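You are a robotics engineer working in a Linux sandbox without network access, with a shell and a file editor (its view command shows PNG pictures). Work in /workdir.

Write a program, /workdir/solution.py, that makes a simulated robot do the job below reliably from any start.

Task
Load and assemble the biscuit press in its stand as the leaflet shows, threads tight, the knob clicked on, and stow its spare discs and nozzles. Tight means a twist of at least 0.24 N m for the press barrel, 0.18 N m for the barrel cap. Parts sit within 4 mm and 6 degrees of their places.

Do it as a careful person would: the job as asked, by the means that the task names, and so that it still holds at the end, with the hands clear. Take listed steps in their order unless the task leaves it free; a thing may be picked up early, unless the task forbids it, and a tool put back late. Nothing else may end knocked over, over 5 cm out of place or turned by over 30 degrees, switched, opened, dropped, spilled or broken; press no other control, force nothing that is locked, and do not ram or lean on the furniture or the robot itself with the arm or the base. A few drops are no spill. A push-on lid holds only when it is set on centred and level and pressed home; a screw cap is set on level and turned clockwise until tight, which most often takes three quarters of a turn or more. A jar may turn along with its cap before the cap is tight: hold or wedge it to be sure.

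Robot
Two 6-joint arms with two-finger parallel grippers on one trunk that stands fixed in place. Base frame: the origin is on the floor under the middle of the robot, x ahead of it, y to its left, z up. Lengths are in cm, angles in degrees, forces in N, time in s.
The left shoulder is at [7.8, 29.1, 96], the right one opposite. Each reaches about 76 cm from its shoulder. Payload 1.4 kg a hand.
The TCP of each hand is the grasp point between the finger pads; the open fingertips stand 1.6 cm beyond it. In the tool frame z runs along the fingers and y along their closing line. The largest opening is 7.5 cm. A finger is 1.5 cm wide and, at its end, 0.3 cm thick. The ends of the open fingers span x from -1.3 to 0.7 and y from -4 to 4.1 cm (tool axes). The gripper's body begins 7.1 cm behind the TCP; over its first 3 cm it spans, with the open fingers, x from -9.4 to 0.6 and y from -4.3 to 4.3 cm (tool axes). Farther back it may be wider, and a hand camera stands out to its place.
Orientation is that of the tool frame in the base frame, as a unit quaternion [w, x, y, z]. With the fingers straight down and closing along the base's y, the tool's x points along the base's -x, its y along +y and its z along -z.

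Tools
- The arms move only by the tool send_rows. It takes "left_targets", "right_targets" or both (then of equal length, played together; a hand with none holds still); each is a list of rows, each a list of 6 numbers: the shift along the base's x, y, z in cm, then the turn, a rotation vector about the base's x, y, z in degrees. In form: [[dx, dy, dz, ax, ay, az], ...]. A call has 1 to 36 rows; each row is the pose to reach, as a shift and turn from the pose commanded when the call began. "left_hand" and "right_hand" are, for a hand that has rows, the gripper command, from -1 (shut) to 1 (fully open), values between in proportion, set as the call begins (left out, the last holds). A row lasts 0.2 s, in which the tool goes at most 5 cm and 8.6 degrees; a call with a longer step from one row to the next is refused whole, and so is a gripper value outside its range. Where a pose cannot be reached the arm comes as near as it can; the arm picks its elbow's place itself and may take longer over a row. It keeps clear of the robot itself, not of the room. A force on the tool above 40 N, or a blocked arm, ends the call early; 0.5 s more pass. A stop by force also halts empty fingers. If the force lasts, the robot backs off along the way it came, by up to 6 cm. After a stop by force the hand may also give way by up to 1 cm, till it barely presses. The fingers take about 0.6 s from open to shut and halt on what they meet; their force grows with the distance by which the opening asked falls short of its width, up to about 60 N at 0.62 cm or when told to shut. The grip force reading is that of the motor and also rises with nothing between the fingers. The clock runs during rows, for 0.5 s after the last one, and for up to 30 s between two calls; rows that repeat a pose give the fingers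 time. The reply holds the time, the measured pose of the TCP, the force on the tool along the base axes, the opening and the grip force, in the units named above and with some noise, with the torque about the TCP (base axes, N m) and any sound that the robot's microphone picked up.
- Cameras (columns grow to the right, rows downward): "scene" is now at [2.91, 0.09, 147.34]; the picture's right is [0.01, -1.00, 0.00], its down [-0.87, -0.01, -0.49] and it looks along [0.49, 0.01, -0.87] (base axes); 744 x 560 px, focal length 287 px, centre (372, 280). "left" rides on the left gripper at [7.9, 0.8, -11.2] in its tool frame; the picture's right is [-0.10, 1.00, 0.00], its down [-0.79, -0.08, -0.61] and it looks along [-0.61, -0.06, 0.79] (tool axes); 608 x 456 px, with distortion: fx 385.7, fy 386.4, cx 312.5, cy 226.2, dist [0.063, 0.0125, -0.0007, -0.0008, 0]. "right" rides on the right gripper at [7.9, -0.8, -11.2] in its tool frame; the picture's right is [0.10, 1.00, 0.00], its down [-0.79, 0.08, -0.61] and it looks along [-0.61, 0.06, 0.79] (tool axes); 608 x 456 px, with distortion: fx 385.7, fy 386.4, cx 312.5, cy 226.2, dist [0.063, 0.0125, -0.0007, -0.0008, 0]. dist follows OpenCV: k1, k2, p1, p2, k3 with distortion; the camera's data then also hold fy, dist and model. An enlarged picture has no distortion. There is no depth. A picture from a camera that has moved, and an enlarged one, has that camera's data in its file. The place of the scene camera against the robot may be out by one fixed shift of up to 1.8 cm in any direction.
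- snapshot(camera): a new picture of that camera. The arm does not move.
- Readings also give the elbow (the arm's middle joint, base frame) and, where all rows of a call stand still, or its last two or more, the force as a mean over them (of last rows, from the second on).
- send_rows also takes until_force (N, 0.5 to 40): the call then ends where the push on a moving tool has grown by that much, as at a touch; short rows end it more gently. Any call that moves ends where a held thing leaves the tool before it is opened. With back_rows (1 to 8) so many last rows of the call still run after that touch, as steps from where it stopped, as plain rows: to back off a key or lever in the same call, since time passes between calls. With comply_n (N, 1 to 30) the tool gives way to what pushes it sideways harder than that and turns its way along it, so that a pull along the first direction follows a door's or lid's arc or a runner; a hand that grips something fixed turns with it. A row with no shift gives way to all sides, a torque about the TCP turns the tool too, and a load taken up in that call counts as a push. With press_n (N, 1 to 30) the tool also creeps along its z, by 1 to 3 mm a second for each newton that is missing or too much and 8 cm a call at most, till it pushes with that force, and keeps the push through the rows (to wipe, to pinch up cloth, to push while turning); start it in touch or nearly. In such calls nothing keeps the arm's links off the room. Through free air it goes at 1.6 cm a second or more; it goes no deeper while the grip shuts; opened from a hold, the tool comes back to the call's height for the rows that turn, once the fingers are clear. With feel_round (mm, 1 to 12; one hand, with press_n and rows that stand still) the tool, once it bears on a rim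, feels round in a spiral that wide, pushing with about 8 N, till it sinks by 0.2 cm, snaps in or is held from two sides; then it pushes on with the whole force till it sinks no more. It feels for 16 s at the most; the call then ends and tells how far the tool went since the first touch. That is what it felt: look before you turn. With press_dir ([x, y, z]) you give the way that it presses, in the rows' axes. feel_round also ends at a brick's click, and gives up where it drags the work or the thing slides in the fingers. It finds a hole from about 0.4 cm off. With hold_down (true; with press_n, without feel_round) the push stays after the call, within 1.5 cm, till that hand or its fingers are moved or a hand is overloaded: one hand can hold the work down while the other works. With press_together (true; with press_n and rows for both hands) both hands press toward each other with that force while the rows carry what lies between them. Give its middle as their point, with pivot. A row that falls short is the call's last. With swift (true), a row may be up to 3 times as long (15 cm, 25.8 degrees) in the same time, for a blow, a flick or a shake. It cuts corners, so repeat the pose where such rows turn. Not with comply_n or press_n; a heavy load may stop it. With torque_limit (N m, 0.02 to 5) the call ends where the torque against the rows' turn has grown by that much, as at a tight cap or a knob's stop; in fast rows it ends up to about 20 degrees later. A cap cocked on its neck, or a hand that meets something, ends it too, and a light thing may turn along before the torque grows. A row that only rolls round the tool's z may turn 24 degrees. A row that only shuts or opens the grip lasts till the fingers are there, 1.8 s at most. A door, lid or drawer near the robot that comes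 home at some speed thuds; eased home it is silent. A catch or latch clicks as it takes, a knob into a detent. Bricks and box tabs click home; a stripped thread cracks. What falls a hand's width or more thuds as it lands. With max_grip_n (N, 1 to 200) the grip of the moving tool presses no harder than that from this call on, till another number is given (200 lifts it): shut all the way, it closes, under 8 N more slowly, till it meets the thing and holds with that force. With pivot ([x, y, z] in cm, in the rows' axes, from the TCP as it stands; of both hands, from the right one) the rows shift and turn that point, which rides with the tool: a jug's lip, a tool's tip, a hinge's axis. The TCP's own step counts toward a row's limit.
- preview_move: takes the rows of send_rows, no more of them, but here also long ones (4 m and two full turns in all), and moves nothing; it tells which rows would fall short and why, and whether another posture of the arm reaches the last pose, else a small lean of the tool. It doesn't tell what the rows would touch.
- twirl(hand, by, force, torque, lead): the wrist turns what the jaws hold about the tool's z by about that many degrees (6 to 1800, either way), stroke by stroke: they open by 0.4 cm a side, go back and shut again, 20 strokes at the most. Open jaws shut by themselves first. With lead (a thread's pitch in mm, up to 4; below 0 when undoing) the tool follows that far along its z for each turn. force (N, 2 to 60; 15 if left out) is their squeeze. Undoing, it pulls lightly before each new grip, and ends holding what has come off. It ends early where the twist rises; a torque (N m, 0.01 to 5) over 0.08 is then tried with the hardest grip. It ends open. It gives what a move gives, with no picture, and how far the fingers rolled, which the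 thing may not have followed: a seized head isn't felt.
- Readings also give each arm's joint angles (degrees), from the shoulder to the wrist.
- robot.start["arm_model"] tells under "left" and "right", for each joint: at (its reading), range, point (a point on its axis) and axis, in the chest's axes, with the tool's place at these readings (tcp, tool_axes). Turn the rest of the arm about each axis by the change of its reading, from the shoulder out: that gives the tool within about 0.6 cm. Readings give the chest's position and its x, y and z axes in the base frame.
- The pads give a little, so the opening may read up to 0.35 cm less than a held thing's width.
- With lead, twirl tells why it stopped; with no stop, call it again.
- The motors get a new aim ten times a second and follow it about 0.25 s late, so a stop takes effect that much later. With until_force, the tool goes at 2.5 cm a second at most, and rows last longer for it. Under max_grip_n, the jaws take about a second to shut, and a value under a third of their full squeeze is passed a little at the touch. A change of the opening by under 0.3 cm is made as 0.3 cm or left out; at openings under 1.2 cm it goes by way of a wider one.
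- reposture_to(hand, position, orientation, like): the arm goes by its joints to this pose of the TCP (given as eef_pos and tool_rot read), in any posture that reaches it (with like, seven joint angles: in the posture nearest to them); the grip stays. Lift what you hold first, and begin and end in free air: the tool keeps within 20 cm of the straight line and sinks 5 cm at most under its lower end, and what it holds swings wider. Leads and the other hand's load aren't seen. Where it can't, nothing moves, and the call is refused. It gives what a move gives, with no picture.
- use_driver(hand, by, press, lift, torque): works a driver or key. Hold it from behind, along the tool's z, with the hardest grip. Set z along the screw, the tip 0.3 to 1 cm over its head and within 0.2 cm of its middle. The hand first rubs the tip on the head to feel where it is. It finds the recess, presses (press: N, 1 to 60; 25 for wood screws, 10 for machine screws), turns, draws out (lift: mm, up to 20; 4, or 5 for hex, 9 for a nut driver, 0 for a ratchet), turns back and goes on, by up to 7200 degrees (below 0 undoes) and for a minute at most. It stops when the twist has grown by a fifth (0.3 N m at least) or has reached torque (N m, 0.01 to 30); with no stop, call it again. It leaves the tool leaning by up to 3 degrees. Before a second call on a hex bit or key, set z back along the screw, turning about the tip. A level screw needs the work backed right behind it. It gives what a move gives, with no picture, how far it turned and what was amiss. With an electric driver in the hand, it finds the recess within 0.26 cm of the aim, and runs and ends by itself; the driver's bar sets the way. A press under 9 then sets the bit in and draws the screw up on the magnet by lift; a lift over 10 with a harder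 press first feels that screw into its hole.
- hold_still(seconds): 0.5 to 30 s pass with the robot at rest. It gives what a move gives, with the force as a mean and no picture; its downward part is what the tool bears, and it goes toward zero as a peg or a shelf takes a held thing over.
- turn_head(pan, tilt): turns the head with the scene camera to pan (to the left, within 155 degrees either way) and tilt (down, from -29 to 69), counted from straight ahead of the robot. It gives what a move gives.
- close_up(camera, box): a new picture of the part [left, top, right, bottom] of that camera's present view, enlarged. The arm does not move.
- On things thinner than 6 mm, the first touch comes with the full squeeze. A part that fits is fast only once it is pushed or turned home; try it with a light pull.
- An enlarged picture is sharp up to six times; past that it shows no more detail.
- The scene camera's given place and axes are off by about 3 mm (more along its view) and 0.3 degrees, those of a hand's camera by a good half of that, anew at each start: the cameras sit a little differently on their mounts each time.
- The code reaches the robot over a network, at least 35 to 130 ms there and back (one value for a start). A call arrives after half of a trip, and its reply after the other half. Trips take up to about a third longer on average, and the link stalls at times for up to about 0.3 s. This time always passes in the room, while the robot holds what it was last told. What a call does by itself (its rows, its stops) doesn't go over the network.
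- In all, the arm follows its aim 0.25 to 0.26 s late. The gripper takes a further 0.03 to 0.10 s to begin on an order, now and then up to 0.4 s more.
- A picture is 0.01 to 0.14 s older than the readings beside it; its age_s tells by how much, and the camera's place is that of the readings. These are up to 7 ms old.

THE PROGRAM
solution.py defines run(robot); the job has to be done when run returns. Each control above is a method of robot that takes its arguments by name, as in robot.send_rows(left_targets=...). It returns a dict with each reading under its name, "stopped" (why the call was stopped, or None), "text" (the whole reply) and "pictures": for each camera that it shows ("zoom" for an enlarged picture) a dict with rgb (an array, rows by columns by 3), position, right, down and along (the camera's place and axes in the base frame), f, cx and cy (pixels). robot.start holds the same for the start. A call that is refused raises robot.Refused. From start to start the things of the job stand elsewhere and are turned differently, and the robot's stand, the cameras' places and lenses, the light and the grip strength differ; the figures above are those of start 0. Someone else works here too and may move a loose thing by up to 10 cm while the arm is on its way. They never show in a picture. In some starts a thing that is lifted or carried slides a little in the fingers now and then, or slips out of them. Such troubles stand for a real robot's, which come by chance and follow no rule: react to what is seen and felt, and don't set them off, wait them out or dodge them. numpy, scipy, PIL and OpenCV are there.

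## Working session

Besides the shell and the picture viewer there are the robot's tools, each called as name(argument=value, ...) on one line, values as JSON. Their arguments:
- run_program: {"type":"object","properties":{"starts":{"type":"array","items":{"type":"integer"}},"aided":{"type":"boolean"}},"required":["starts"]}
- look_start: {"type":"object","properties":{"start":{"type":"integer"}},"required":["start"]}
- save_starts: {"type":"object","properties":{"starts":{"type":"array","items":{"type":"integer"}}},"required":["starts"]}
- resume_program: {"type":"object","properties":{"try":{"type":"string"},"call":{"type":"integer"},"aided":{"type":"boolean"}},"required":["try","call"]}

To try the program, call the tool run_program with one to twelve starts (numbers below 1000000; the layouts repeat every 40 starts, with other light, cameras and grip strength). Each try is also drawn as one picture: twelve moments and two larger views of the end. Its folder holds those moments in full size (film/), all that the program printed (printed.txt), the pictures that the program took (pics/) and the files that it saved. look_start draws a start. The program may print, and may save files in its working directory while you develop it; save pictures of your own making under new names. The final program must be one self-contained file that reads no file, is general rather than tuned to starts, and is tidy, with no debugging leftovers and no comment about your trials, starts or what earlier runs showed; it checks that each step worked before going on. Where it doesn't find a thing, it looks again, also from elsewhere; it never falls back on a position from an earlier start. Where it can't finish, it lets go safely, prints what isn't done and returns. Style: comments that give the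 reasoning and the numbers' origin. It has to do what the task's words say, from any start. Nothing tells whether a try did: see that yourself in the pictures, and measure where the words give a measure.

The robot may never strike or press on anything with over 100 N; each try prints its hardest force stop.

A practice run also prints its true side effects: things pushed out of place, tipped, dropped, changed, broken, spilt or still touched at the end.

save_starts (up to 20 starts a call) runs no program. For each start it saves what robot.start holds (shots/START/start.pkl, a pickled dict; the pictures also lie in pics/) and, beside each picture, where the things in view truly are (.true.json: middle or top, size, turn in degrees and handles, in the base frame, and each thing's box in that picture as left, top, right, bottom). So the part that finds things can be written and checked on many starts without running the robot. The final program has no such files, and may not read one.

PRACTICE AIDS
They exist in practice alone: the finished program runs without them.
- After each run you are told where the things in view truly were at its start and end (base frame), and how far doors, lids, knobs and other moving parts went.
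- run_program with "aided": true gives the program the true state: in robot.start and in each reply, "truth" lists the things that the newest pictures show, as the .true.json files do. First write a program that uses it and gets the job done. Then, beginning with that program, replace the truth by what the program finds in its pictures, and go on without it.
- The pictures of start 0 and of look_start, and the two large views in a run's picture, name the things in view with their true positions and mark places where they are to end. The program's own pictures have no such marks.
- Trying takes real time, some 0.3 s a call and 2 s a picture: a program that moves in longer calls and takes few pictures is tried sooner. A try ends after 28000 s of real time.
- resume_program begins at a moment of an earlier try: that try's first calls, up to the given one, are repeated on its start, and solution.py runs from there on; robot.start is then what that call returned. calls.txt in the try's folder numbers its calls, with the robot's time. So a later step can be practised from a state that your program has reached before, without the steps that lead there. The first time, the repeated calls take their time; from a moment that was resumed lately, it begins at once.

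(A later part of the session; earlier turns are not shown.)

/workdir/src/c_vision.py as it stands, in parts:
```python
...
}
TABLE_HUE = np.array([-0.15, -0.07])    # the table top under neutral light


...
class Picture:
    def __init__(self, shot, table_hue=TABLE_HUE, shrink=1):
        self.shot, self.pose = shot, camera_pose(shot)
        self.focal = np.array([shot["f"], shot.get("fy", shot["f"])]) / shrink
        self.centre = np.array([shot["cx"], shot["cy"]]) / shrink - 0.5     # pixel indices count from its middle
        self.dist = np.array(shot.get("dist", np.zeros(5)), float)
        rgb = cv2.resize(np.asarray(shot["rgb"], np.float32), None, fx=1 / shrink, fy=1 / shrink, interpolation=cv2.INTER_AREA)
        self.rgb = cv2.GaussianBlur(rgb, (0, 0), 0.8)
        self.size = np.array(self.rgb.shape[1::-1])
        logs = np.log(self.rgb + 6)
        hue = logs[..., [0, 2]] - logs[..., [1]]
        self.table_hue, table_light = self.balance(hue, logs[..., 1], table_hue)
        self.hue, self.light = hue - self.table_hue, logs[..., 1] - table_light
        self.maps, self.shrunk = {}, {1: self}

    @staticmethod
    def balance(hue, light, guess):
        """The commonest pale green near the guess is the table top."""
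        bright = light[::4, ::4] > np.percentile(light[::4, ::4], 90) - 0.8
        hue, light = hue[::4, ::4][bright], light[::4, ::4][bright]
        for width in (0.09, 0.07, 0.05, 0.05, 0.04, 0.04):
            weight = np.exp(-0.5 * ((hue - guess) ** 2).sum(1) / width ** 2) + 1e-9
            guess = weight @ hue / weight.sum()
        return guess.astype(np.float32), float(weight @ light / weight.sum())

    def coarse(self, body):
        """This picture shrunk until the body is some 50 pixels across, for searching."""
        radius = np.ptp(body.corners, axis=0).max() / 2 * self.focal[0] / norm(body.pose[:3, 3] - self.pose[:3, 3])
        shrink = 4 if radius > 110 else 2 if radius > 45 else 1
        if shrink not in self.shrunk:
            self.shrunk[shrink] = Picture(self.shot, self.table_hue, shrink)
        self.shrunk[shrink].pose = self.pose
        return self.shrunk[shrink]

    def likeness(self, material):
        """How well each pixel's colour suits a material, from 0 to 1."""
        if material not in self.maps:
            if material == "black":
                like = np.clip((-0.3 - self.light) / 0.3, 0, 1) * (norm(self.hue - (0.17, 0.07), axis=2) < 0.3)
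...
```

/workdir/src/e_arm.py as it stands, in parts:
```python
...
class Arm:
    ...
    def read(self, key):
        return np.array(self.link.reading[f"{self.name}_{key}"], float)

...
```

```bash
cd /workdir && cat src/e_arm.py src/f_plan.py
```

```text
# ---------------------------------------------------------------------------
# Arms. Moves are planned in joint angles, because the joints' friction and the
# errors of their readings both belong to single joints.
# ---------------------------------------------------------------------------

# Link lengths and joint ranges as robot.start["arm_model"] gives them.
UPPER_ARM, FOREARM, WRIST, HAND = 26.4, np.array([24.5, 0, 6]), 7.4, np.array([4.4, 0, 16.63])
LOWEST = np.array([-148, -88, 2, -88, 2, -118.0])
HIGHEST = np.array([173, 118, 175, 88, 178, 118.0])
DOWN = np.diag([-1.0, 1, -1])
PARKED = np.array([-45, 0, 95, 80, 90, 0.0])    # swung outward, clear of the head camera's view of the table
# Friction makes each joint stop this many degrees short of its aim, moving up and moving down.
DRAG = np.array([[0.35, 1.55, 0.75, 1.2, 1.05, 0.85], [0.35, 1.75, 1.45, 1.15, 1.05, 0.85]])
FULL_OPENING = 7.5


class Link:
    """The robot, with its latest readings at hand."""

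    def __init__(self, robot):
        self.robot, self.reading = robot, dict(robot.start)

    def call(self, control, **arguments):
        reply = getattr(self.robot, control)(**arguments)
        self.reading.update(reply)
        return reply


class Arm:
    def __init__(self, link, name):
        self.link, self.name, self.side = link, name, 1 if name == "right" else -1
        self.base = np.array(link.reading["chest position"]) + (6, -30 * self.side, 0)
        self.aim, self.drag = self.joints, DRAG.copy()
        shot, q = link.reading["pictures"][name], self.read("tool_rot")
        self.mount = inv(pose(self.read("eef_pos"), Rotation.from_quat(np.roll(q, -1)).as_matrix())) @ camera_pose(shot)
        # What the readings miss: an offset for each joint, a shift of the whole arm against the
        # head camera, and a small remainder that holds only near the posture of the last picture.
        self.error = np.zeros(15)
        self.doubt = np.diag(np.r_[[2.5] * 6, [1.0] * 3, [0.15] * 3, [0.3] * 3] ** 2)
        self.looked_from = self.joints

    def read(self, key):
        return np.array(self.link.reading[f"{self.name}_{key}"], float)

    @property
    def joints(self):
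        return np.delete(self.read("joint angles"), 2)

    @property
    def opening(self):
        return float(self.read("opening"))

    def chain(self, q):
        """Elbow, wrist and tool pose for joint angles (or an array of them), taken at face value."""
        q0, q1, q2, q3, q4, q5 = np.moveaxis(q, -1, 0)
        turret = about(2, self.side * q0)
        elbow = self.base + turret @ (2 * X) + turret @ about(1, q1) @ (UPPER_ARM * Z)
        wrist = elbow + turret @ about(1, q1 + q2 - 90) @ FOREARM
        pitch = turret @ about(1, q1 + q2 + q3 - 180)
        R = pitch @ about(0, self.side * (90 - q4)) @ about(2, -self.side * q5) @ DOWN
        return elbow, wrist, pose(wrist - pitch @ (WRIST * Z) + R @ HAND, R)

    def tool(self, q=None, error=None):
        """Where the tool truly is at these readings."""
        q, error = self.joints if q is None else q, self.error if error is None else error
        return nudged(self.chain(q + error[:6])[2], np.r_[error[6:9], 0, 0, 0] + error[9:])

    def solve(self, T):
        """The readings at which the tool truly is at T (NaN out of reach); undoes tool()."""
        T = nudged(T, -np.r_[self.error[6:9], 0, 0, 0] - self.error[9:])
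        x, y, z = np.moveaxis(T[..., :3, 3] - T[..., :3, :3] @ HAND - self.base, -1, 0)
        azimuth = np.degrees(np.arctan2(y, x))
        M = about(2, -azimuth) @ T[..., :3, :3] @ DOWN
        pitch, roll = np.arctan2(M[..., 0, 2], M[..., 2, 2]), np.arctan2(M[..., 1, 0], M[..., 1, 1])
        out, up = np.hypot(x, y) - 2 + WRIST * np.sin(pitch), z + WRIST * np.cos(pitch)
        span, forearm = np.hypot(out, up), norm(FOREARM)
        with np.errstate(invalid="ignore"):
            q1 = np.arctan2(out, up) - np.arccos((UPPER_ARM ** 2 + span ** 2 - forearm ** 2) / (2 * UPPER_ARM * span))
            q2 = np.arccos((span ** 2 - UPPER_ARM ** 2 - forearm ** 2) / (2 * UPPER_ARM * forearm))
        q2 = q2 + np.arctan2(FOREARM[2], FOREARM[0])
        q4 = np.pi / 2 + self.side * np.arcsin(np.clip(M[..., 1, 2], -1, 1))
        q = [self.side * np.radians(azimuth), q1, q2, pitch + np.pi - q1 - q2, q4, -self.side * roll]
        return np.degrees(np.stack(q, -1)) - self.error[:6]

    # -- learning the errors from pictures --

    def camera(self):
        """The hand camera's pose, its covariance, and how the pose depends on the errors."""
        kept = np.exp(-norm((self.joints - self.looked_from) / (40, 40, 40, 60, 60, 120)))
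        fade = np.r_[np.ones(9), np.full(6, kept)]
        self.error, self.doubt = self.error * fade, self.doubt * np.outer(fade, fade)
        self.doubt[9:, 9:] += spread(0.15, 0.3) * (1 - kept ** 2) + spread(0.02, 0.04)
        self.looked_from = self.joints
        T = self.tool() @ self.mount
        H = np.array([step_between(T, self.tool(error=self.error + 0.01 * e) @ self.mount) for e in np.eye(15)]).T * 100
        return T, H @ self.doubt @ H.T, H

    def learn(self, expected, found, found_covariance):
        T, covariance, H = expected
        gain = self.doubt @ H.T @ np.linalg.inv(covariance)
        self.error = self.error + gain @ step_between(T, found)
        self.doubt = self.doubt - gain @ (covariance - found_covariance) @ gain.T

    # -- moving --

    def play(self, aims, opening=None, **options):
        """Sends joint aims as rows, with more rows between them where a step would be too long."""
        if opening is not None:
            options[f"{self.name}_hand"] = float(np.clip(2 * opening / FULL_OPENING - 1, -1, 1))
        rows, last = [], self.aim
        for aim in aims:
            step = step_between(self.chain(last)[2], self.chain(aim)[2])
            count = int(max(norm(step[:3]) / 4.2, norm(step[3:]) / 7.5)) + 1
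            rows += list(np.linspace(last, aim, count + 1)[1:])
            last = aim
        for first in range(0, len(rows), 36):
            start, batch = self.chain(self.aim)[2], np.array(rows[first:first + 36])
            targets = [step_between(start, T).tolist() for T in self.chain(batch)[2]]
            reply = self.link.call("send_rows", **{f"{self.name}_targets": targets}, **options)
            self.aim = batch[-1]
        return reply

    def lead(self, direction):
        """How far ahead of the joints the aim has to be for them to move that way."""
        return np.where(direction > 0, self.drag[0], self.drag[1]) * np.sign(direction)

    def rest(self, q):
        """The aim in the middle of the friction's dead band, where the joints stick firmly at q."""
        return q + (self.drag[0] - self.drag[1]) / 2

    def follow(self, path, **options):
        """Takes the joints through a path, each led by its drag in the direction that it moves."""
        aims, at, lead = [], self.joints, self.rest(np.zeros(6))
        for q in path:
            moving = np.abs(q - at) > 0.1
            lead = np.where(moving, self.lead(q - at), lead)
            if not aims:
                aims.append(at + lead)
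            at = np.where(moving, q, at)
            aims.append(at + lead)
        return self.play(aims + [aims[-1]] * 2 + [self.rest(at)], **options)

# ---------------------------------------------------------------------------
# Planning: how to hold a part, and how to get there without touching anything.
# ---------------------------------------------------------------------------

# Balls (x, y, z, radius) that cover the hand in the tool frame, with a margin on all but the fingers.
FINGER_BALLS = np.array([(0.55, 0.12, 1.5, 0.16), (-0.45, 0.12, 1.5, 0.16), (0.45, 0.2, 0.6, 0.25), (-0.9, 0.2, 0.6, 0.25),
                         (0.35, 0.3, -0.6, 0.35), (-1.7, 0.3, -0.6, 0.35), (0.1, 0.7, -2.4, 0.7), (-2.7, 0.6, -2.4, 0.7),
                         (-0.3, 1.1, -4.8, 1.1), (-2.4, 1.0, -4.8, 1.1), (-4.5, 0.9, -4.8, 1.1)])
HAND_BALLS = np.array([(x, y, -8.9, 2.6) for x in (-7.7, -4.4, -1.1) for y in (-2.8, 0, 2.8)]
                      + [(x, y, -7.4, 1.0) for x in (-9.2, 0.4) for y in (-4.2, 4.2)]
                      + [(-4.4, 0, -13, 4.5), (-4.4, 0, -18, 5.0), (8.7, 0, -12.3, 3.4), (5.2, 0, -13, 1.8), (2, 0, -13.3, 1.8)])
# The room that the robot keeps round the hand against its own body, as preview_move shows it.
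GUARD_BALLS = np.array([(-1, 0, -6, 9.3), (-4.1, 0, -11.3, 11.6), (8.3, 0, -12, 4.8)])
LEAN = 0.5      # the leaflets lean back by this much for each cm of height
TIP = np.array([0.05, 0, 1.65])     # midway between the fingertips' ends


def hand_balls(opening):
    fingers = FINGER_BALLS + (0, opening / 2, 0, 0)
    return np.vstack([fingers, fingers * (1, -1, 1, 1), HAND_BALLS])


def load_balls(part, hold):
    """Balls round the corners of a part that sits at pose hold in the tool frame."""
    corners = np.vstack([solid.corners[::2] for solid in part.solids] + [Z * part.height / 2])
    return np.c_[apply(hold, corners), np.full(len(corners), 0.05)]


def gaps_to(body, centres, radii):
    """How far each ball is from a body; only roughly if that is more than 3 cm."""
    local = apply(inv(body.pose), centres)
    gaps = norm(np.maximum(np.maximum(body.corners.min(0) - local, local - body.corners.max(0)), 0), axis=1) - radii
    near = np.flatnonzero(gaps < 3)
    if len(near):
        exact = np.min([(local[near] @ s.planes[:, :3].T - s.planes[:, 3]).max(1) for s in body.solids], axis=0)
        gaps[near] = np.maximum(exact - radii[near], np.where(gaps[near] > -radii[near], gaps[near], -np.inf))
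    return gaps


class Room:
    """Everything a hand has to keep clear of."""
    CELL, CORNER, SHAPE = 0.5, np.array([5.0, -75.0]), (190, 320)       # a map of the table top

    def __init__(self, parts):
        self.parts, self.table = parts, None
        self.backdrop = np.full(self.SHAPE, 50.0)       # distance to the foot of the leaflets and the wall
        self.bare = np.zeros(self.SHAPE)                # distance to the nearest spot that is not bare table

    def look_up(self, chart, xy):
        cells = ((xy - self.CORNER) / self.CELL + 0.5).astype(int)
        return chart[np.clip(cells[..., 0], 0, self.SHAPE[0] - 1), np.clip(cells[..., 1], 0, self.SHAPE[1] - 1)]

    def bodies(self, *left_out):
        return [p for p in self.parts.values() if p.pose is not None and not p.held and p not in left_out]

    def clearance(self, arm, q, balls, bodies):
        """The least gap between the arm, at each set of joint angles, and the room."""
        elbow, wrist, _ = arm.chain(q + arm.error[:6])
        links = np.stack([wrist + share * (elbow - wrist) for share in (0, 0.3, 0.6)], 1) + arm.error[6:9]
        centres = np.concatenate([apply(arm.tool(q), balls[:, :3]), links], 1).reshape(-1, 3)
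        radii = np.tile(np.r_[balls[:, 3], 5.5, 5, 5], len(q))
        height = centres[:, 2] - self.table
        gaps = np.minimum(height, self.look_up(self.backdrop, centres[:, :2] - np.outer(LEAN * height, (1, 0)))) - radii
        for body in bodies:
            gaps = np.minimum(gaps, gaps_to(body, centres, radii))
        gaps = gaps.reshape(len(q), -1).min(1)
        # The robot refuses rows that come near its own mounting plate, and judges that by its readings.
        own = apply(arm.chain(q)[2], GUARD_BALLS[:, :3]) - arm.base
        to_plate = np.hypot(np.maximum(own[..., 0] - 8, 0), own[..., 2] + 10)
        to_turret = np.hypot(np.maximum(norm(own[..., :2], axis=-1) - 5, 0), np.maximum(np.abs(own[..., 2] + 5) - 2, 0))
        return np.minimum(gaps, (np.minimum(to_plate, to_turret) - GUARD_BALLS[:, 3]).min(1) * 3)

    def cost(self, arm, poses, balls, bodies):
        """How awkward each tool pose is: inf if out of reach or colliding, else from 0 up."""
        q = arm.solve(poses.reshape(-1, 4, 4))
        slack = np.nan_to_num(np.minimum(q - LOWEST, HIGHEST - q), nan=-1.0)
        slack[:, 2] -= 22       # near full stretch the elbow has to turn far for the smallest move
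        cost, fine = np.full(len(q), np.inf), slack.min(1) > 3
        if fine.any():
            gap = self.clearance(arm, q[fine], balls, bodies)
            low = apply(poses.reshape(-1, 4, 4)[fine], HAND_BALLS[:, :3])[..., 2] - HAND_BALLS[:, 3] - self.table
            cost[fine] = (np.where(gap > 0, 0, np.inf) + (np.clip(1 - gap / 0.6, 0, 1)) ** 2
                          + np.clip(1 - low.min(1) / 4, 0, 1) * 2      # things of other jobs are up to 4 cm high
                          + (np.clip(1 - slack[fine] / (15, 15, 30, 12, 15, 15), 0, 1) ** 2).sum(1) * 2)
        return cost.reshape(poses.shape[:-2])

    def route(self, arm, goal, balls, bodies):
        """Joint angles that lead to goal clear of the room: straight, or over one or two points higher up."""
        start, scale = arm.joints, np.array([1, 1, 0.8, 0.5, 0.4, 0.25])
        at_ends = self.clearance(arm, np.array([start, goal]), balls, bodies)

        def passable(points):
            q = np.vstack([np.linspace(a, b, int(np.abs((b - a) * scale).max() / 1.5) + 2) for a, b in zip(points, points[1:])])
            way = np.r_[0, np.cumsum(norm(np.diff(arm.chain(q)[2][:, :3, 3], axis=0), axis=1))]
            needed = np.minimum(1.5, np.minimum(at_ends[0] + 0.25 * way, at_ends[1] + 0.25 * (way[-1] - way)) - 0.2)
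            return (self.clearance(arm, q, balls, bodies) > needed).all()

        if passable([start, goal]):
            return [goal]
        random = np.random.default_rng(0)
        for size in (0.5, 1, 2):
            shares = random.uniform(-0.1, 1.1, (60, 1)).clip(0, 1)
            vias = start + shares * (goal - start) + size * random.normal((0, -10, -2, 4, 0, 0), (7, 8, 10, 12, 8, 14), (60, 6))
            vias = np.vstack([vias] + [arm.solve(lifted(arm.tool(q), size * h)) for q in (start, goal) for h in (4, 7, 10)])
            vias = vias[((vias > LOWEST + (2, 2, 22, 2, 2, 2)) & (vias < HIGHEST - 2)).all(1)]
            vias = vias[self.clearance(arm, vias, balls, bodies) > 1.5] if len(vias) else vias
            firsts = [v for v in vias if passable([start, v, v])]
            options = [[v] for v in firsts] + [[v, w] for v in firsts[-12:] for w in vias[-12:]]
            options.sort(key=lambda o: norm(np.diff([start, *o, goal], axis=0) * scale, axis=1).sum() + 10 * len(o))
            for option in options:
                if passable([start, *option, goal]):
                    return [*option, goal]
        return None


def rim_grips(part, tilts):
    """Tool poses in a part's frame that close across its axis, tilted about the closing line from
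    straight down its axis. Returns them with a cost that prefers deep and upright grips."""
    grips, costs = [], []
    for share in (1, 0.6, 0.3) if part.reach > 0.5 else (1,):
        R = about(1, np.asarray(tilts, float)) @ DOWN
        grips.append(pose(Z * part.grip + R @ (Z * part.reach * share - TIP), R))
        costs.append(3 * (1 - share) + (np.asarray(tilts) / 22.0) ** 2)
    return np.concatenate(grips), np.concatenate(costs)


def face_grips():
    """Tool poses in a disc's frame that pinch it by its faces, the tips 0.3 cm short of its centre."""
    R = np.array([about(1, -90) @ about(2, turn) for turn in (90, -90)])
    return pose(Z * 0.2 - R @ (TIP + 0.3 * Z), R), np.zeros(2)


def spins(part):
    """The turns about its own axis after which a part is the same."""
    return upright((0, 0, 0), np.arange(0, 360, part.period or 10))


def backed(tools, distance):
    return tools @ pose(-Z * distance)
```

```bash
cd /workdir && cat src/g_survey.py src/h_world.py dev/lib.py dev/draw.py dev/exp4.py dev/an14.py dev/an15.py dev/an16.py dev/mont.py
```

```text
# ---------------------------------------------------------------------------
# Finding things: the head camera maps the table, the hand cameras look closely.
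# ---------------------------------------------------------------------------

FOUND = 0.42            # a fit with a lower score shows something else
USUAL_TABLE = 73.0      # only where the search begins: the stand's apparent size gives the true height


def lying(shift, turn=10.0, lean=0.3):
    """Covariance of a thing on a level top: free to slide and turn, not to rise."""
    return spread((shift, shift, 0.03 + 0.02 * lean), (lean, lean, turn))


def neighbours(picture, body, bodies):
    """Those bodies that may hide this one in the picture or border on it."""
    def cone(b):
        to_middle = apply(b.pose, b.corners.mean(0)) - picture.pose[:3, 3]
        return to_middle, np.degrees(norm(np.ptp(b.corners, axis=0)) / 2 / norm(to_middle))
    direction, width = cone(body)
    return [b for b in bodies if b is not body and (b.held or angle(cone(b)[0], direction) < width + cone(b)[1] + 4)]


def covered_by(picture, bodies, margin):
    """Mask of the pixels that show these bodies, grown by margin pixels."""
    mask = np.zeros(picture.size[::-1], np.uint8)
    for body in bodies:
        for solid in body.solids:
            corners = apply(inv(picture.pose) @ body.pose, solid.corners)
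            if corners[:, 2].max() > 1:
                cv2.fillConvexPoly(mask, cv2.convexHull(picture.project(corners).clip(-3000, 3000).astype(np.int32)), 1)
    return cv2.dilate(mask, np.ones((2 * margin + 1,) * 2, np.uint8)) > 0


def search(picture, part, rests, room, bodies, masked, tries=4):
    """Fits of a part in each of its resting poses at the spots of its colour, best first."""
    columns, rows = np.meshgrid(*[np.arange(0, n, 4) for n in picture.size])
    grid = np.stack([columns, rows], -1)
    ground = picture.at_height(grid, room.table).reshape(*rows.shape, 3)
    free = (room.look_up(room.backdrop, ground[..., :2]) > 0) & ~covered_by(picture, masked, 2)[rows, columns]
    heat = picture.likeness(part.colour)
    if part.colour == "steel":      # it mirrors the table, so only its edges give it away
        heat = heat * np.clip(np.hypot(*np.gradient(picture.light)) * 25 - 0.4, 0, 1)
    if part.colour == "white":
        heat = heat * np.clip(picture.light * 5 - 0.4, 0, 1)
    heat = cv2.blur(heat, (4, 4))[rows, columns] * free
    scale = picture.focal[0] / 4 / np.median(norm(ground - picture.pose[:3, 3], axis=2))
    size = min(part.radius, 4.5) * scale
    heat, fits = cv2.GaussianBlur(heat, (0, 0), 0.75 * size), []
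    for _ in range(tries):
        peak = np.unravel_index(heat.argmax(), heat.shape)
        if heat[peak] < 0.025:
            break
        heat[norm(grid - grid[peak], axis=2) < 4 * 1.8 * size] = 0
        trials = []
        for rest in rests:
            level = abs(rest[2, 2]) > 0.999
            spot = picture.at_height(grid[peak], room.table + apply(rest, Z * part.mark)[2])[0]
            for yaw in np.arange(0, max(part.period, 1) if level else 360, 10 if level else 15):
                body = Body(part.solids, upright((*spot[:2], room.table), yaw) @ rest)
                trials.append(Fit(picture, body, lying(3, 10, 0.3 if level else 3), neighbours(picture, body, bodies))
                              .slide(min(0.6 * part.radius, 2.2) + 0.6))
        fits += [fit.refine() for fit in sorted(trials, key=lambda f: -f.score)[:3] if fit.score > 0.2]
    return sorted(fits, key=lambda fit: -fit.score * min(fit.seen / (4 * part.radius), 1))


def chart_table(room, picture, bodies):
    """Marks from an overview where the table is bare, and where it ends at a leaflet or the wall."""
    cells = np.stack(np.meshgrid(*map(np.arange, room.SHAPE), indexing="ij"), -1) * room.CELL + room.CORNER
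    pixels = picture.pixel(np.c_[cells.reshape(-1, 2), np.full(cells[..., 0].size, room.table)]).reshape(cells.shape)
    top = ((norm(picture.hue, axis=2) < 0.1) & (picture.light > -0.7)).astype(np.float32)
    top = cv2.morphologyEx((sample(top, pixels) > 0.5).astype(np.uint8), cv2.MORPH_OPEN, np.ones((3, 5), np.uint8))
    top |= sample(covered_by(picture, bodies, 4).astype(np.float32), pixels) > 0.5
    top = cv2.morphologyEx(top, cv2.MORPH_CLOSE, np.ones((7, 7), np.uint8))
    _, labels, stats, _ = cv2.connectedComponentsWithStats(top)
    top = labels == 1 + stats[1:, cv2.CC_STAT_AREA].argmax()
    in_front = np.maximum.accumulate(top[::-1], axis=0)[::-1] | ~top.any(0)
    room.bare = distance_transform_edt(top) * room.CELL
    room.backdrop = distance_transform_edt(in_front, (0.89, 1)) * room.CELL


class World:
    """What is known of the room, and the looks that keep it up to date."""

    def __init__(self, robot):
        self.link, self.parts = Link(robot), make_parts()
        self.arms = [Arm(self.link, name) for name in ("left", "right")]
        self.room, self.stand, self.hues = Room(self.parts), self.parts["stand"], {}

    def picture(self, camera, box=None):
        if box is None:
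            shot = self.link.call("snapshot", camera=camera)["pictures"][camera]
        else:
            shot = self.link.call("close_up", camera=camera, box=[float(edge) for edge in box])["pictures"]["zoom"]
        picture = Picture(shot, self.hues.get(camera, TABLE_HUE))
        self.hues.setdefault(camera, picture.table_hue)
        return picture

    def enlarged(self, overview, centre, half):
        """The head camera's close-up of the table within half (cm, along x and y) of a point."""
        corners = overview.pixel([(centre[0] + i * half[0], centre[1] + j * half[1], self.room.table) for i in (-1, 1) for j in (-1, 1)])
        size = np.minimum(max(np.ptp(corners, axis=0) / (4, 3)) * np.array([4, 3]), overview.size)
        low = np.clip((corners.min(0) + corners.max(0) - size) / 2, 0, overview.size - size)
        return self.picture("scene", [*low, *(low + size)])

    def best_fit(self, pictures, part, rests):
        bodies = self.room.bodies(part)
        masked = [body for body in bodies if body.name != "saucer"]
        fits = [fit for picture in pictures for fit in search(picture, part, rests, self.room, bodies, masked)[:1]]
        fit = max(fits, key=lambda f: f.score * min(f.seen / (4 * part.radius), 1), default=None)
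        return fit if fit and fit.score > FOUND and fit.seen > 2 * part.radius else None

    def survey(self):
        """Finds the table and all parts with the head camera, the arms swung out of its way."""
        room, parts = self.room, self.parts
        self.link.call("turn_head", pan=0, tilt=58)
        overview, room.table = self.picture("scene"), USUAL_TABLE
        chart_table(room, overview, [])
        # The arms reach the table from 15 to 75 cm ahead and some 50 cm to either side.
        tiles = [self.enlarged(overview, (x, y), (19, 30)) for x in (30, 60) for y in (-22, 28)]
        fit = self.best_fit(tiles, self.stand, [pose()])
        self.stand.pose = fit.pose
        fit = Fit(fit.picture, self.stand, spread(3, (0.2, 0.2, 3)), []).refine()
        self.stand.pose, room.table = upright(fit.pose[:3, 3], heading(fit.pose[:3, 0])), fit.pose[2, 3]
        self.log("stand", fit)
        for name in ("drying block", "dough", "ring", "cap", "barrel", "plunger", "knob", "first nozzle", "second nozzle"):
            rests = resting_poses(parts[name])[1:2] if name == "barrel" else [pose(Z * 0.4 * (name == "dough"))]
            fit = self.best_fit(tiles, parts[name], rests)
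            self.log(name, fit)
            if fit:
                parts[name].pose = fit.pose
                if name == "dough":
                    parts["saucer"].pose = lifted(fit.pose, -0.4)
        chart_table(room, overview, room.bodies())
import glob,pickle,sys,time,json
for _f in sorted(glob.glob('/workdir/src/[a-z]_*.py')): exec(compile(open(_f).read(),_f,'exec'))
sys.path.insert(0,'/workdir/dev')
from mont import mont
np.set_printoptions(precision=2,suppress=True,linewidth=200)
exec(open('/workdir/dev/draw.py').read())
class Fake:
    def __init__(s,n): s.start=pickle.load(open(f'/workdir/shots/{n}/start.pkl','rb'))
def load_log(n): return pickle.load(open(glob.glob(f'/workdir/runs/{n:03d}_*')[0]+'/log.pkl','rb'))

def overlay(fits,scale=1,crop=True,pad=30):
    pic=fits[0].picture
    im=cv2.resize(np.asarray(pic.shot['rgb'],np.uint8),None,fx=scale,fy=scale,interpolation=cv2.INTER_CUBIC); allp=[]
    for f in fits:
        o=Outline(pic,f.placed())
        if not len(o.points): continue
        off,mer=o.candidates(pic,3); ok=(mer*(abs(off)<1.3)).max(1)
        for p,k in zip(o.pixels,ok):
            cv2.circle(im,tuple(int(v) for v in np.round(((p+.5)*scale-.5)*8)),6,(0,255,0) if k>0.5 else (255,255,0) if k>0.15 else (255,0,255),-1,cv2.LINE_AA,3)
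        allp.append(o.pixels)
    if crop and allp:
        P=np.vstack(allp);c=(P.min(0)+P.max(0))/2;w=max(np.ptp(P[:,0])/2+pad,(np.ptp(P[:,1])/2+pad)*4/3)
        im=cv2.getRectSubPix(im,(int(2*w*scale),int(1.5*w*scale)),tuple(float(v) for v in c*scale))
    return im
TRUE_NAMES={'press stand':['stand'],'six-sided end ring':['ring'],'chilled dough roll':['dough'],'plunger':['plunger'],'piping nozzle':['first nozzle','second nozzle'],'press barrel':['barrel'],'barrel cap':['cap'],'plunger knob':['knob'],'saucer':['saucer'],'drying block':['drying block'],'pattern disc':['red disc','blue disc','yellow disc']}
def truth_error(part,truth):
    c=[np.array(t['centre']) for t in truth if part.name in TRUE_NAMES.get(t['name'],[])]
    return min((part.middle-x for x in c),key=norm) if c else np.full(3,np.nan)

import pickle
def run(robot):
    link=Link(robot); arms=[Arm(link,n) for n in ('left','right')]
    for a in arms: a.follow(np.linspace(a.joints,PARKED,4)[1:])
    link.call('turn_head',pan=0,tilt=58)
    r=link.call('snapshot',camera='scene'); out=[r]; pic=Picture(r['pictures']['scene'])
    for x in (30,60):
        for y in (-22,28):
            P=pic.pixel(np.array([[x+i*19,y+j*30,73] for i in (-1,1) for j in (-1,1)]))
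            c=(P.min(0)+P.max(0))/2; w=max(np.ptp(P[:,0]),np.ptp(P[:,1])*4/3)/2
            out.append(link.call('close_up',camera='scene',box=[float(v) for v in (c[0]-w,c[1]-w*.75,c[0]+w,c[1]+w*.75)]))
    print([a.joints-PARKED for a in arms],[o['pictures'].get('zoom',{}).get('f') for o in out])
    pickle.dump(out,open('survey.pkl','wb'))
exec(open('dev/lib.py').read())
class Replay:
    def __init__(s,n):
        s.start=Fake(n).start; s.S=pickle.load(open(glob.glob(f'/workdir/runs/*_start{n}/survey.pkl')[-1],'rb')); s.truth=s.start['truth'] if 'truth' in s.start else []
        s.truth=sum([x['truth'] for x in s.S],[]); s.k=0
        for j in glob.glob(f'/workdir/shots/{n}/pics/*.true.json'):
            d=json.load(open(j)); s.truth+=d if isinstance(d,list) else [v for v in d.values() if isinstance(v,list)][0]
    def turn_head(s,**k): return {}
    def snapshot(s,**k): return s.S[0]
    def close_up(s,**k): s.k+=1; return s.S[s.k]
ims=[]
for n in map(int,sys.argv[1:]):
    r=Replay(n); w=World(r); t0=time.time(); F={}
    w.log=lambda name,fit: F.__setitem__(name,fit)
    w.survey(); off=truth_error(w.stand,r.truth)
    print(n,f'{time.time()-t0:.0f}s table {w.room.table:.1f}',' '.join(f"{k[:4]}:{f.score:.2f}/{norm((truth_error(w.parts[k],r.truth)-off)[:2]):.1f}" if f else f'{k[:4]}:NONE' for k,f in F.items()))
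    ims+=[overlay([f],2,pad=12) for f in F.values() if f]
    ims.append(np.dstack([np.clip(w.room.backdrop*25,0,255),np.clip(w.room.bare*50,0,255),w.room.bare*0]).astype(np.uint8)[::-1,::-1])
mont(ims[:44],11 if len(ims)>22 else 6,150 if len(ims)>22 else 240)
exec(open('dev/lib.py').read())
def true_bodies(truth):
    P=make_parts(); out=[]; seen=set()
    for t in truth:
        key=(t['name'],tuple(np.round(t['centre'])))
        if key in seen or t['name'] not in TRUE_NAMES or t['name']=='pattern disc': continue
        seen.add(key); p=make_parts()[TRUE_NAMES[t['name']][0]]; c=np.array(t['centre'])
        if p.name=='barrel': R=about(2,t['yaw'])@about(1,90); p.pose=pose(c-5*R[:,2]-[0,0,0.05],R)
        else: p.pose=upright([c[0],c[1],73.4 if p.name=='dough' else 73],t['yaw'])
        out.append(p)
        if p.name=='stand':pass
    if not any(p.name=='drying block' for p in out): return out
    B=[p for p in out if p.name=='drying block'][0].pose
    for c,T in (('red',pose((*PEDESTAL,2.2))),('yellow',on_edge(*BLOCK_SLOTS[0],1.2)),('blue',on_edge(*BLOCK_SLOTS[1],1.2))):
        p=P[c+' disc']; p.pose=B@T; out.append(p)
    return out
if __name__=='__main__':
  st={}
  for f in sorted(glob.glob('/workdir/runs/*/survey.pkl')):
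    n=int(f.split('start')[1].split('/')[0]); S=pickle.load(open(f,'rb'))
    tr=sum([x['truth'] for x in S],[])
    for j in glob.glob(f'/workdir/shots/{n}/pics/*.true.json'):
        d=json.load(open(j)); tr+=d if isinstance(d,list) else [v for v in d.values() if isinstance(v,list)][0]
    B=true_bodies(tr); stand=[b for b in B if b.name=='stand'][0]
    ov=Picture(S[0]['pictures']['scene']); pics=[Picture(x['pictures']['zoom'],ov.table_hue) for x in S[1:]]
    fit=max([Fit(p,stand,EXACT,[],spread(1,0.2)).slide(2.5).refine() for p in pics],key=lambda f:f.score*f.seen)
    C=fit.camera@inv(fit.picture.pose)
    for p in pics:
        p.pose=C@p.pose
        grid=np.stack(np.meshgrid(np.arange(0,744,2),np.arange(0,560,2)),-1)
        _,owner,mat,_=cast([(b.solids,inv(p.pose)@b.pose) for b in B],p.rays(grid)); owner=owner.reshape(280,372); mat=mat.reshape(280,372)
        for i,b in enumerate(B):
            for m in set(mat[owner==i]):
                k=cv2.erode(((owner==i)&(mat==m)).astype(np.uint8),np.ones((3,3)))>0
                if k.sum()>8: st.setdefault((str(m),b.name),[]).append(np.c_[p.hue[::2,::2][k],p.light[::2,::2][k]])
  for k in sorted(st):
    A=np.vstack([a[np.linspace(0,len(a)-1,200).astype(int)] for a in st[k]]); q=np.percentile(A,[5,50,95],axis=0); print(k,len(st[k]),'R',q[:,0],'B',q[:,1],'L',q[:,2])
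exec(open('dev/lib.py').read())
from scipy.ndimage import maximum_filter
def modes(rgb):
    l=np.log(cv2.resize(rgb.astype(np.float32),None,fx=.25,fy=.25,interpolation=cv2.INTER_AREA)+6); h=(l[...,[0,2]]-l[...,[1]]).reshape(-1,2); L=l[...,1].ravel()
    k=L>np.percentile(L,90)-0.8
    H,_,_=np.histogram2d(*h[k].T,bins=80,range=[(-.4,.4)]*2); H=cv2.GaussianBlur(H,(0,0),1.5)
    P=np.argwhere((H==maximum_filter(H,5))&(H>0.05*H.max())); o=np.argsort(-H[tuple(P.T)])
    return ' '.join(f'({p[0]*.01-.395:+.2f},{p[1]*.01-.395:+.2f})[{H[tuple(p)]/H.max():.1f}]' for p in P[o][:3])
for n in range(0,40,2):
    S=Fake(n).start['pictures']; print(n,' | '.join(modes(S[c]['rgb']) for c in ('scene','left')))
import sys,cv2,numpy as np,glob
def mont(files,cols,w,out='/workdir/view/m.png'):
    ims=[]
    for f in files:
        im=cv2.imread(f) if isinstance(f,str) else np.ascontiguousarray(f[...,::-1])
        im=cv2.resize(im,(w,w*3//4),interpolation=cv2.INTER_AREA)
        if isinstance(f,str): cv2.putText(im,f.split('/')[-1][:-4],(3,12),0,0.45,(0,255,255),1)
        ims.append(im)
    while len(ims)%cols: ims.append(np.zeros_like(ims[0]))
    cv2.imwrite(out,np.vstack([np.hstack(ims[i:i+cols]) for i in range(0,len(ims),cols)]))
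if __name__=='__main__':
    d=glob.glob(f'/workdir/runs/{int(sys.argv[1]):03d}_*')[0]
    fs=[sorted(glob.glob(f'{d}/pics/{int(n):03d}_*.png'))[-1] for n in sys.argv[4:]]
    mont(fs,int(sys.argv[2]),int(sys.argv[3]))
```

View /workdir/start0/pics/000_scene.png

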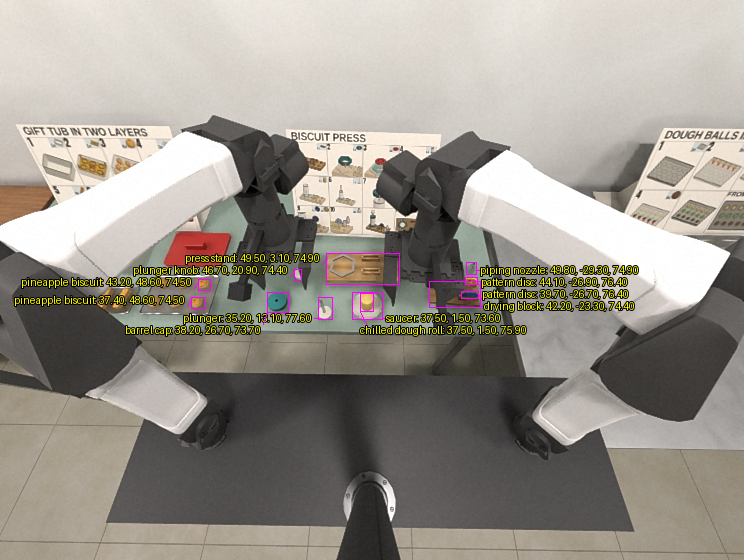

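```bash
cd /workdir; ls runs/008_start0/pics; python3 dev/mont.py 8 2 600 $(ls runs/008_start0/pics/*.png | sed 's/.*\///; s/_.*//' | sort -u | tail -4); python3 -c "
import json,glob
d=json.load(open(glob.glob('shots/0/pics/*scene.true.json')[0]))
d=d if isinstance(d,list) else [v for v in d.values() if isinstance(v,list)][0]
for t in d: print(t)"
```

```text
000_left.json
000_left.png
000_right.json
000_right.png
000_scene.json
000_scene.png
005_scene.json
005_scene.png
006_zoom.json
006_zoom.png
007_zoom.json
007_zoom.png
008_zoom.json
008_zoom.png
009_zoom.json
009_zoom.png
{'name': 'press stand', 'centre': [49.5, 3.1, 74.9], 'size': [21.0, 9.5, 3.8], 'yaw': -89.0, 'tilt': 0, 'foot_top_z': [73.0, 76.8], 'box': [326, 253, 399, 284]}
{'name': 'six-sided end ring', 'centre': [63.5, 34.5, 73.8], 'size': [5.6, 6.5, 1.6], 'yaw': 115.0, 'tilt': 0, 'foot_top_z': [73.0, 74.6]}
{'name': 'pattern disc', 'centre': [42.5, -19.5, 75.4], 'size': [4.4, 4.4, 0.4], 'yaw': -94.0, 'tilt': 0, 'foot_top_z': [75.2, 75.6]}
{'name': 'pattern disc', 'centre': [44.1, -26.9, 76.4], 'size': [4.4, 4.4, 0.4], 'yaw': -94.0, 'tilt': 93, 'foot_top_z': [74.2, 78.6], 'box': [465, 277, 477, 284]}
{'name': 'pattern disc', 'centre': [39.7, -26.7, 76.4], 'size': [4.4, 4.4, 0.4], 'yaw': -94.0, 'tilt': 93, 'foot_top_z': [74.2, 78.6], 'box': [461, 291, 478, 298]}
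{'name': 'chilled dough roll', 'centre': [37.5, 1.5, 75.9], 'size': [3.5, 3.5, 5.0], 'yaw': 76.0, 'tilt': 0, 'foot_top_z': [73.4, 78.4], 'box': [360, 293, 373, 311]}
{'name': 'plunger', 'centre': [35.2, 13.1, 77.6], 'size': [3.8, 3.8, 9.2], 'yaw': -116.0, 'tilt': 0, 'foot_top_z': [73.0, 82.2], 'box': [318, 297, 332, 319]}
{'name': 'piping nozzle', 'centre': [48.6, -11.4, 74.9], 'size': [2.5, 2.4, 3.8], 'yaw': 84.0, 'tilt': 0, 'foot_top_z': [73.0, 76.8]}
{'name': 'piping nozzle', 'centre': [49.8, -29.3, 74.9], 'size': [2.5, 2.4, 3.8], 'yaw': -101.0, 'tilt': 0, 'foot_top_z': [73.0, 76.8], 'box': [466, 262, 476, 274]}
{'name': 'press barrel', 'centre': [53.4, 31.5, 75.3], 'size': [4.5, 4.5, 10.0], 'yaw': -79.0, 'tilt': 90, 'foot_top_z': [73.0, 77.5]}
{'name': 'barrel cap', 'centre': [38.2, 26.7, 73.7], 'size': [5.4, 5.4, 1.5], 'yaw': -15.0, 'tilt': 0, 'foot_top_z': [73.0, 74.5], 'box': [267, 292, 288, 312]}
{'name': 'plunger knob', 'centre': [46.7, 20.9, 74.4], 'size': [3.6, 3.6, 2.9], 'yaw': 9.0, 'tilt': 0, 'foot_top_z': [73.0, 75.9], 'box': [294, 269, 301, 280]}
{'name': 'saucer', 'centre': [37.5, 1.5, 73.6], 'size': [8.4, 8.2, 1.1], 'yaw': 76.0, 'tilt': 0, 'foot_top_z': [73.0, 74.1], 'box': [352, 292, 382, 319]}
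{'name': 'drying block', 'centre': [42.2, -23.3, 74.4], 'size': [14.0, 8.0, 2.8], 'yaw': -94.0, 'tilt': 0, 'foot_top_z': [73.0, 75.8], 'box': [429, 281, 480, 307]}
{'name': 'pineapple biscuit', 'centre': [37.4, 48.6, 74.5], 'size': [3.0, 3.0, 2.1], 'yaw': -70.0, 'tilt': 0, 'foot_top_z': [73.4, 75.5], 'box': [191, 297, 204, 308]}
{'name': 'pineapple biscuit', 'centre': [43.2, 48.6, 74.5], 'size': [3.0, 3.0, 2.1], 'yaw': 170.0, 'tilt': 0, 'foot_top_z': [73.4, 75.5], 'box': [198, 279, 210, 290]}
```

View /workdir/view/m.png

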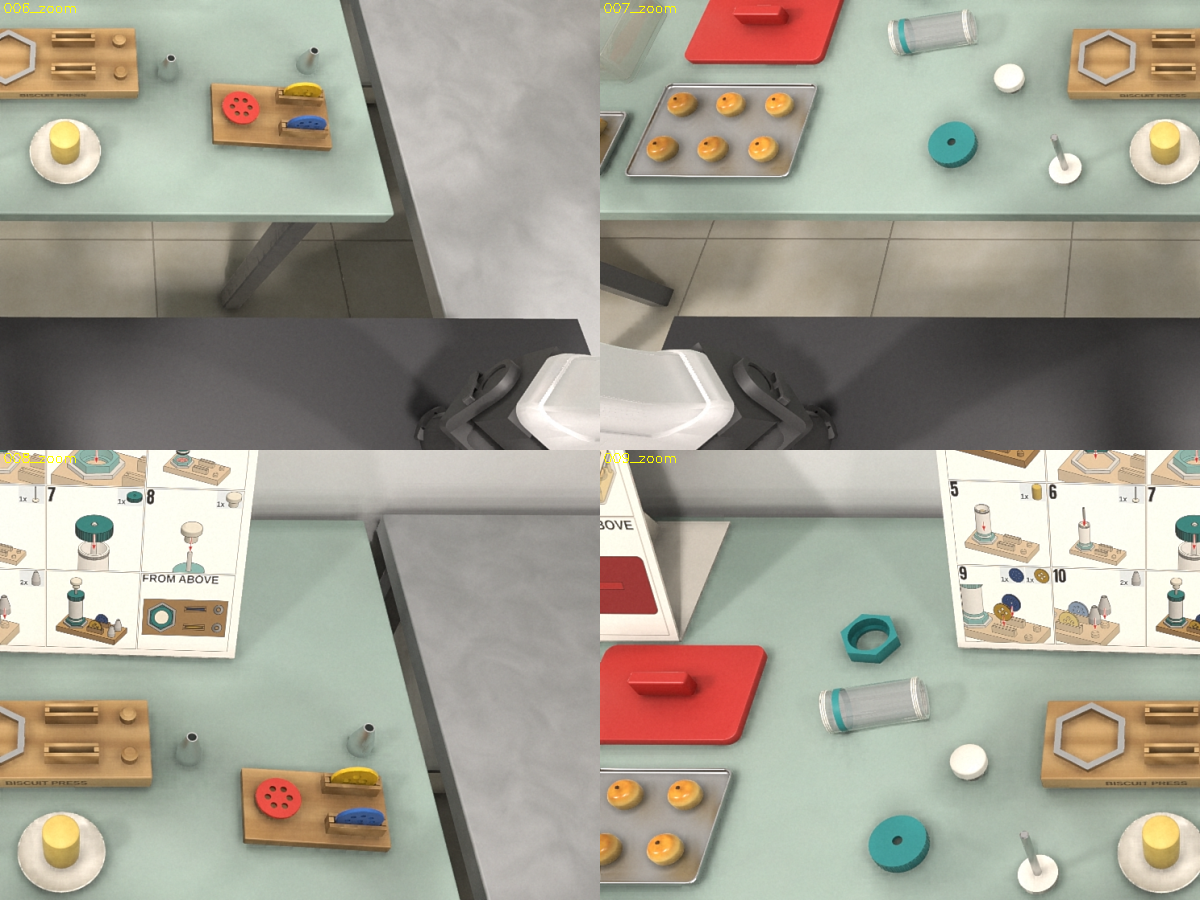

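```bash
cd /workdir && python3 - <<'E'
import re
s=open('src/c_vision.py').read()
old=s[s.index("    @staticmethod\n    def balance"):s.index("    def coarse(self")]
new='''    @staticmethod
    def balance(hue, light, guess):
        """Hue and brightness of the table top: the pale green nearest to the guess, or the greenest one."""
        bright = light[::4, ::4] > np.percentile(light[::4, ::4], 90) - 0.8
        hue, light = hue[::4, ::4][bright], light[::4, ::4][bright]
        if guess is None:
            counts, edges, _ = np.histogram2d(*hue.T, bins=64, range=[(-0.32, 0.32)] * 2)
            counts = cv2.GaussianBlur(counts, (0, 0), 1.5)
            modes = np.argwhere((counts == cv2.dilate(counts, np.ones((5, 5)))) & (counts > 0.06 * counts.max()))
            guess = edges[modes[np.argmin(modes @ (2, 1))]] + 0.005
        for _ in range(4):
            weight = np.exp(-0.5 * ((hue - guess) ** 2).sum(1) / 0.025 ** 2) + 1e-9
            guess = weight @ hue / weight.sum()
        return guess.astype(np.float32), float(weight @ light / weight.sum())

'''
s=s.replace(old,new).replace("TABLE_HUE = np.array([-0.15, -0.07])    # the table top under neutral light\n","").replace("table_hue=TABLE_HUE","table_hue=None")
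open('src/c_vision.py','w').write(s)
s=open('src/h_world.py').read()
s=s.replace("self.hues.get(camera, TABLE_HUE)","self.hues.get(camera)")
open('src/h_world.py','w').write(s)
E
python3 dev/an15.py; python3 dev/an14.py 0 1 2 3
```

```text
('blue', 'blue disc') 6 R [-0.34 -0.19  0.14] B [0.14 0.48 0.54] L [-0.99 -0.68 -0.31]
('dough', 'dough') 14 R [0.15 0.23 0.25] B [-0.53 -0.48 -0.4 ] L [-0.41  0.08  0.27]
('glass', 'barrel') 8 R [0.03 0.07 0.11] B [0.01 0.04 0.06] L [-0.16  0.    0.19]
('grey', 'stand') 14 R [0.09 0.1  0.11] B [0.04 0.05 0.06] L [-0.02  0.02  0.11]
('red', 'red disc') 6 R [0.7  1.08 1.11] B [-0.25 -0.05 -0.04] L [-1.13 -0.74 -0.61]
('steel', 'first nozzle') 17 R [-0.02 -0.01  0.08] B [-0.03  0.    0.03] L [-0.53 -0.22 -0.06]
('steel', 'plunger') 7 R [-0.02  0.04  0.12] B [-0.01 -0.    0.05] L [-0.54 -0.25  0.02]
('teal', 'barrel') 7 R [-0.8  -0.67 -0.5 ] B [0.05 0.06 0.07] L [-0.26 -0.11  0.03]
('teal', 'cap') 7 R [-0.74 -0.69 -0.56] B [0.03 0.06 0.07] L [-0.77 -0.14 -0.02]
('teal', 'ring') 6 R [-0.96 -0.69 -0.54] B [0.03 0.06 0.07] L [-0.98 -0.45 -0.06]
('white', 'knob') 7 R [0.07 0.11 0.16] B [0.   0.02 0.07] L [0.21 0.39 0.47]
('white', 'plunger') 7 R [0.08 0.12 0.13] B [-0.    0.01  0.05] L [-0.35  0.3   0.37]
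('white', 'saucer') 14 R [0.12 0.13 0.15] B [-0.05 -0.    0.01] L [-0.22  0.11  0.24]
('wood', 'drying block') 6 R [0.28 0.34 0.37] B [-0.37 -0.31 -0.25] L [-0.73 -0.33 -0.08]
('wood', 'stand') 16 R [0.26 0.33 0.37] B [-0.38 -0.3  -0.26] L [-0.77 -0.29 -0.07]
('yellow', 'yellow disc') 6 R [0.24 0.34 0.36] B [-1.42 -1.16 -0.59] L [-0.64 -0.35  0.17]
0 14s table 73.4 stan:0.82/0.0 dryi:0.54/0.1 doug:0.57/0.0 ring:0.89/0.2 cap:0.84/0.2 barr:0.68/0.2 plun:0.73/0.3 knob:0.56/0.2 firs:0.80/18.2 seco:0.72/0.1
1 13s table 73.6 stan:0.72/0.0 dryi:0.52/0.2 doug:0.50/0.2 ring:0.82/0.2 cap:0.89/0.2 barr:0.63/0.1 plun:0.73/0.2 knob:0.58/0.2 firs:0.70/0.1 seco:0.53/76.6
2 14s table 74.2 stan:0.80/0.0 dryi:0.59/nan doug:0.53/0.1 ring:0.85/0.1 cap:0.93/0.1 barr:0.70/0.0 plun:0.70/0.2 knob:0.55/0.1 firs:0.47/43.1 seco:0.49/45.1
3 12s table 73.4 stan:0.80/0.0 dryi:0.43/0.0 doug:0.48/0.1 ring:0.84/0.1 cap:0.84/0.1 barr:0.76/0.1 plun:NONE knob:0.58/0.1 firs:0.77/0.1 seco:0.58/71.2
```

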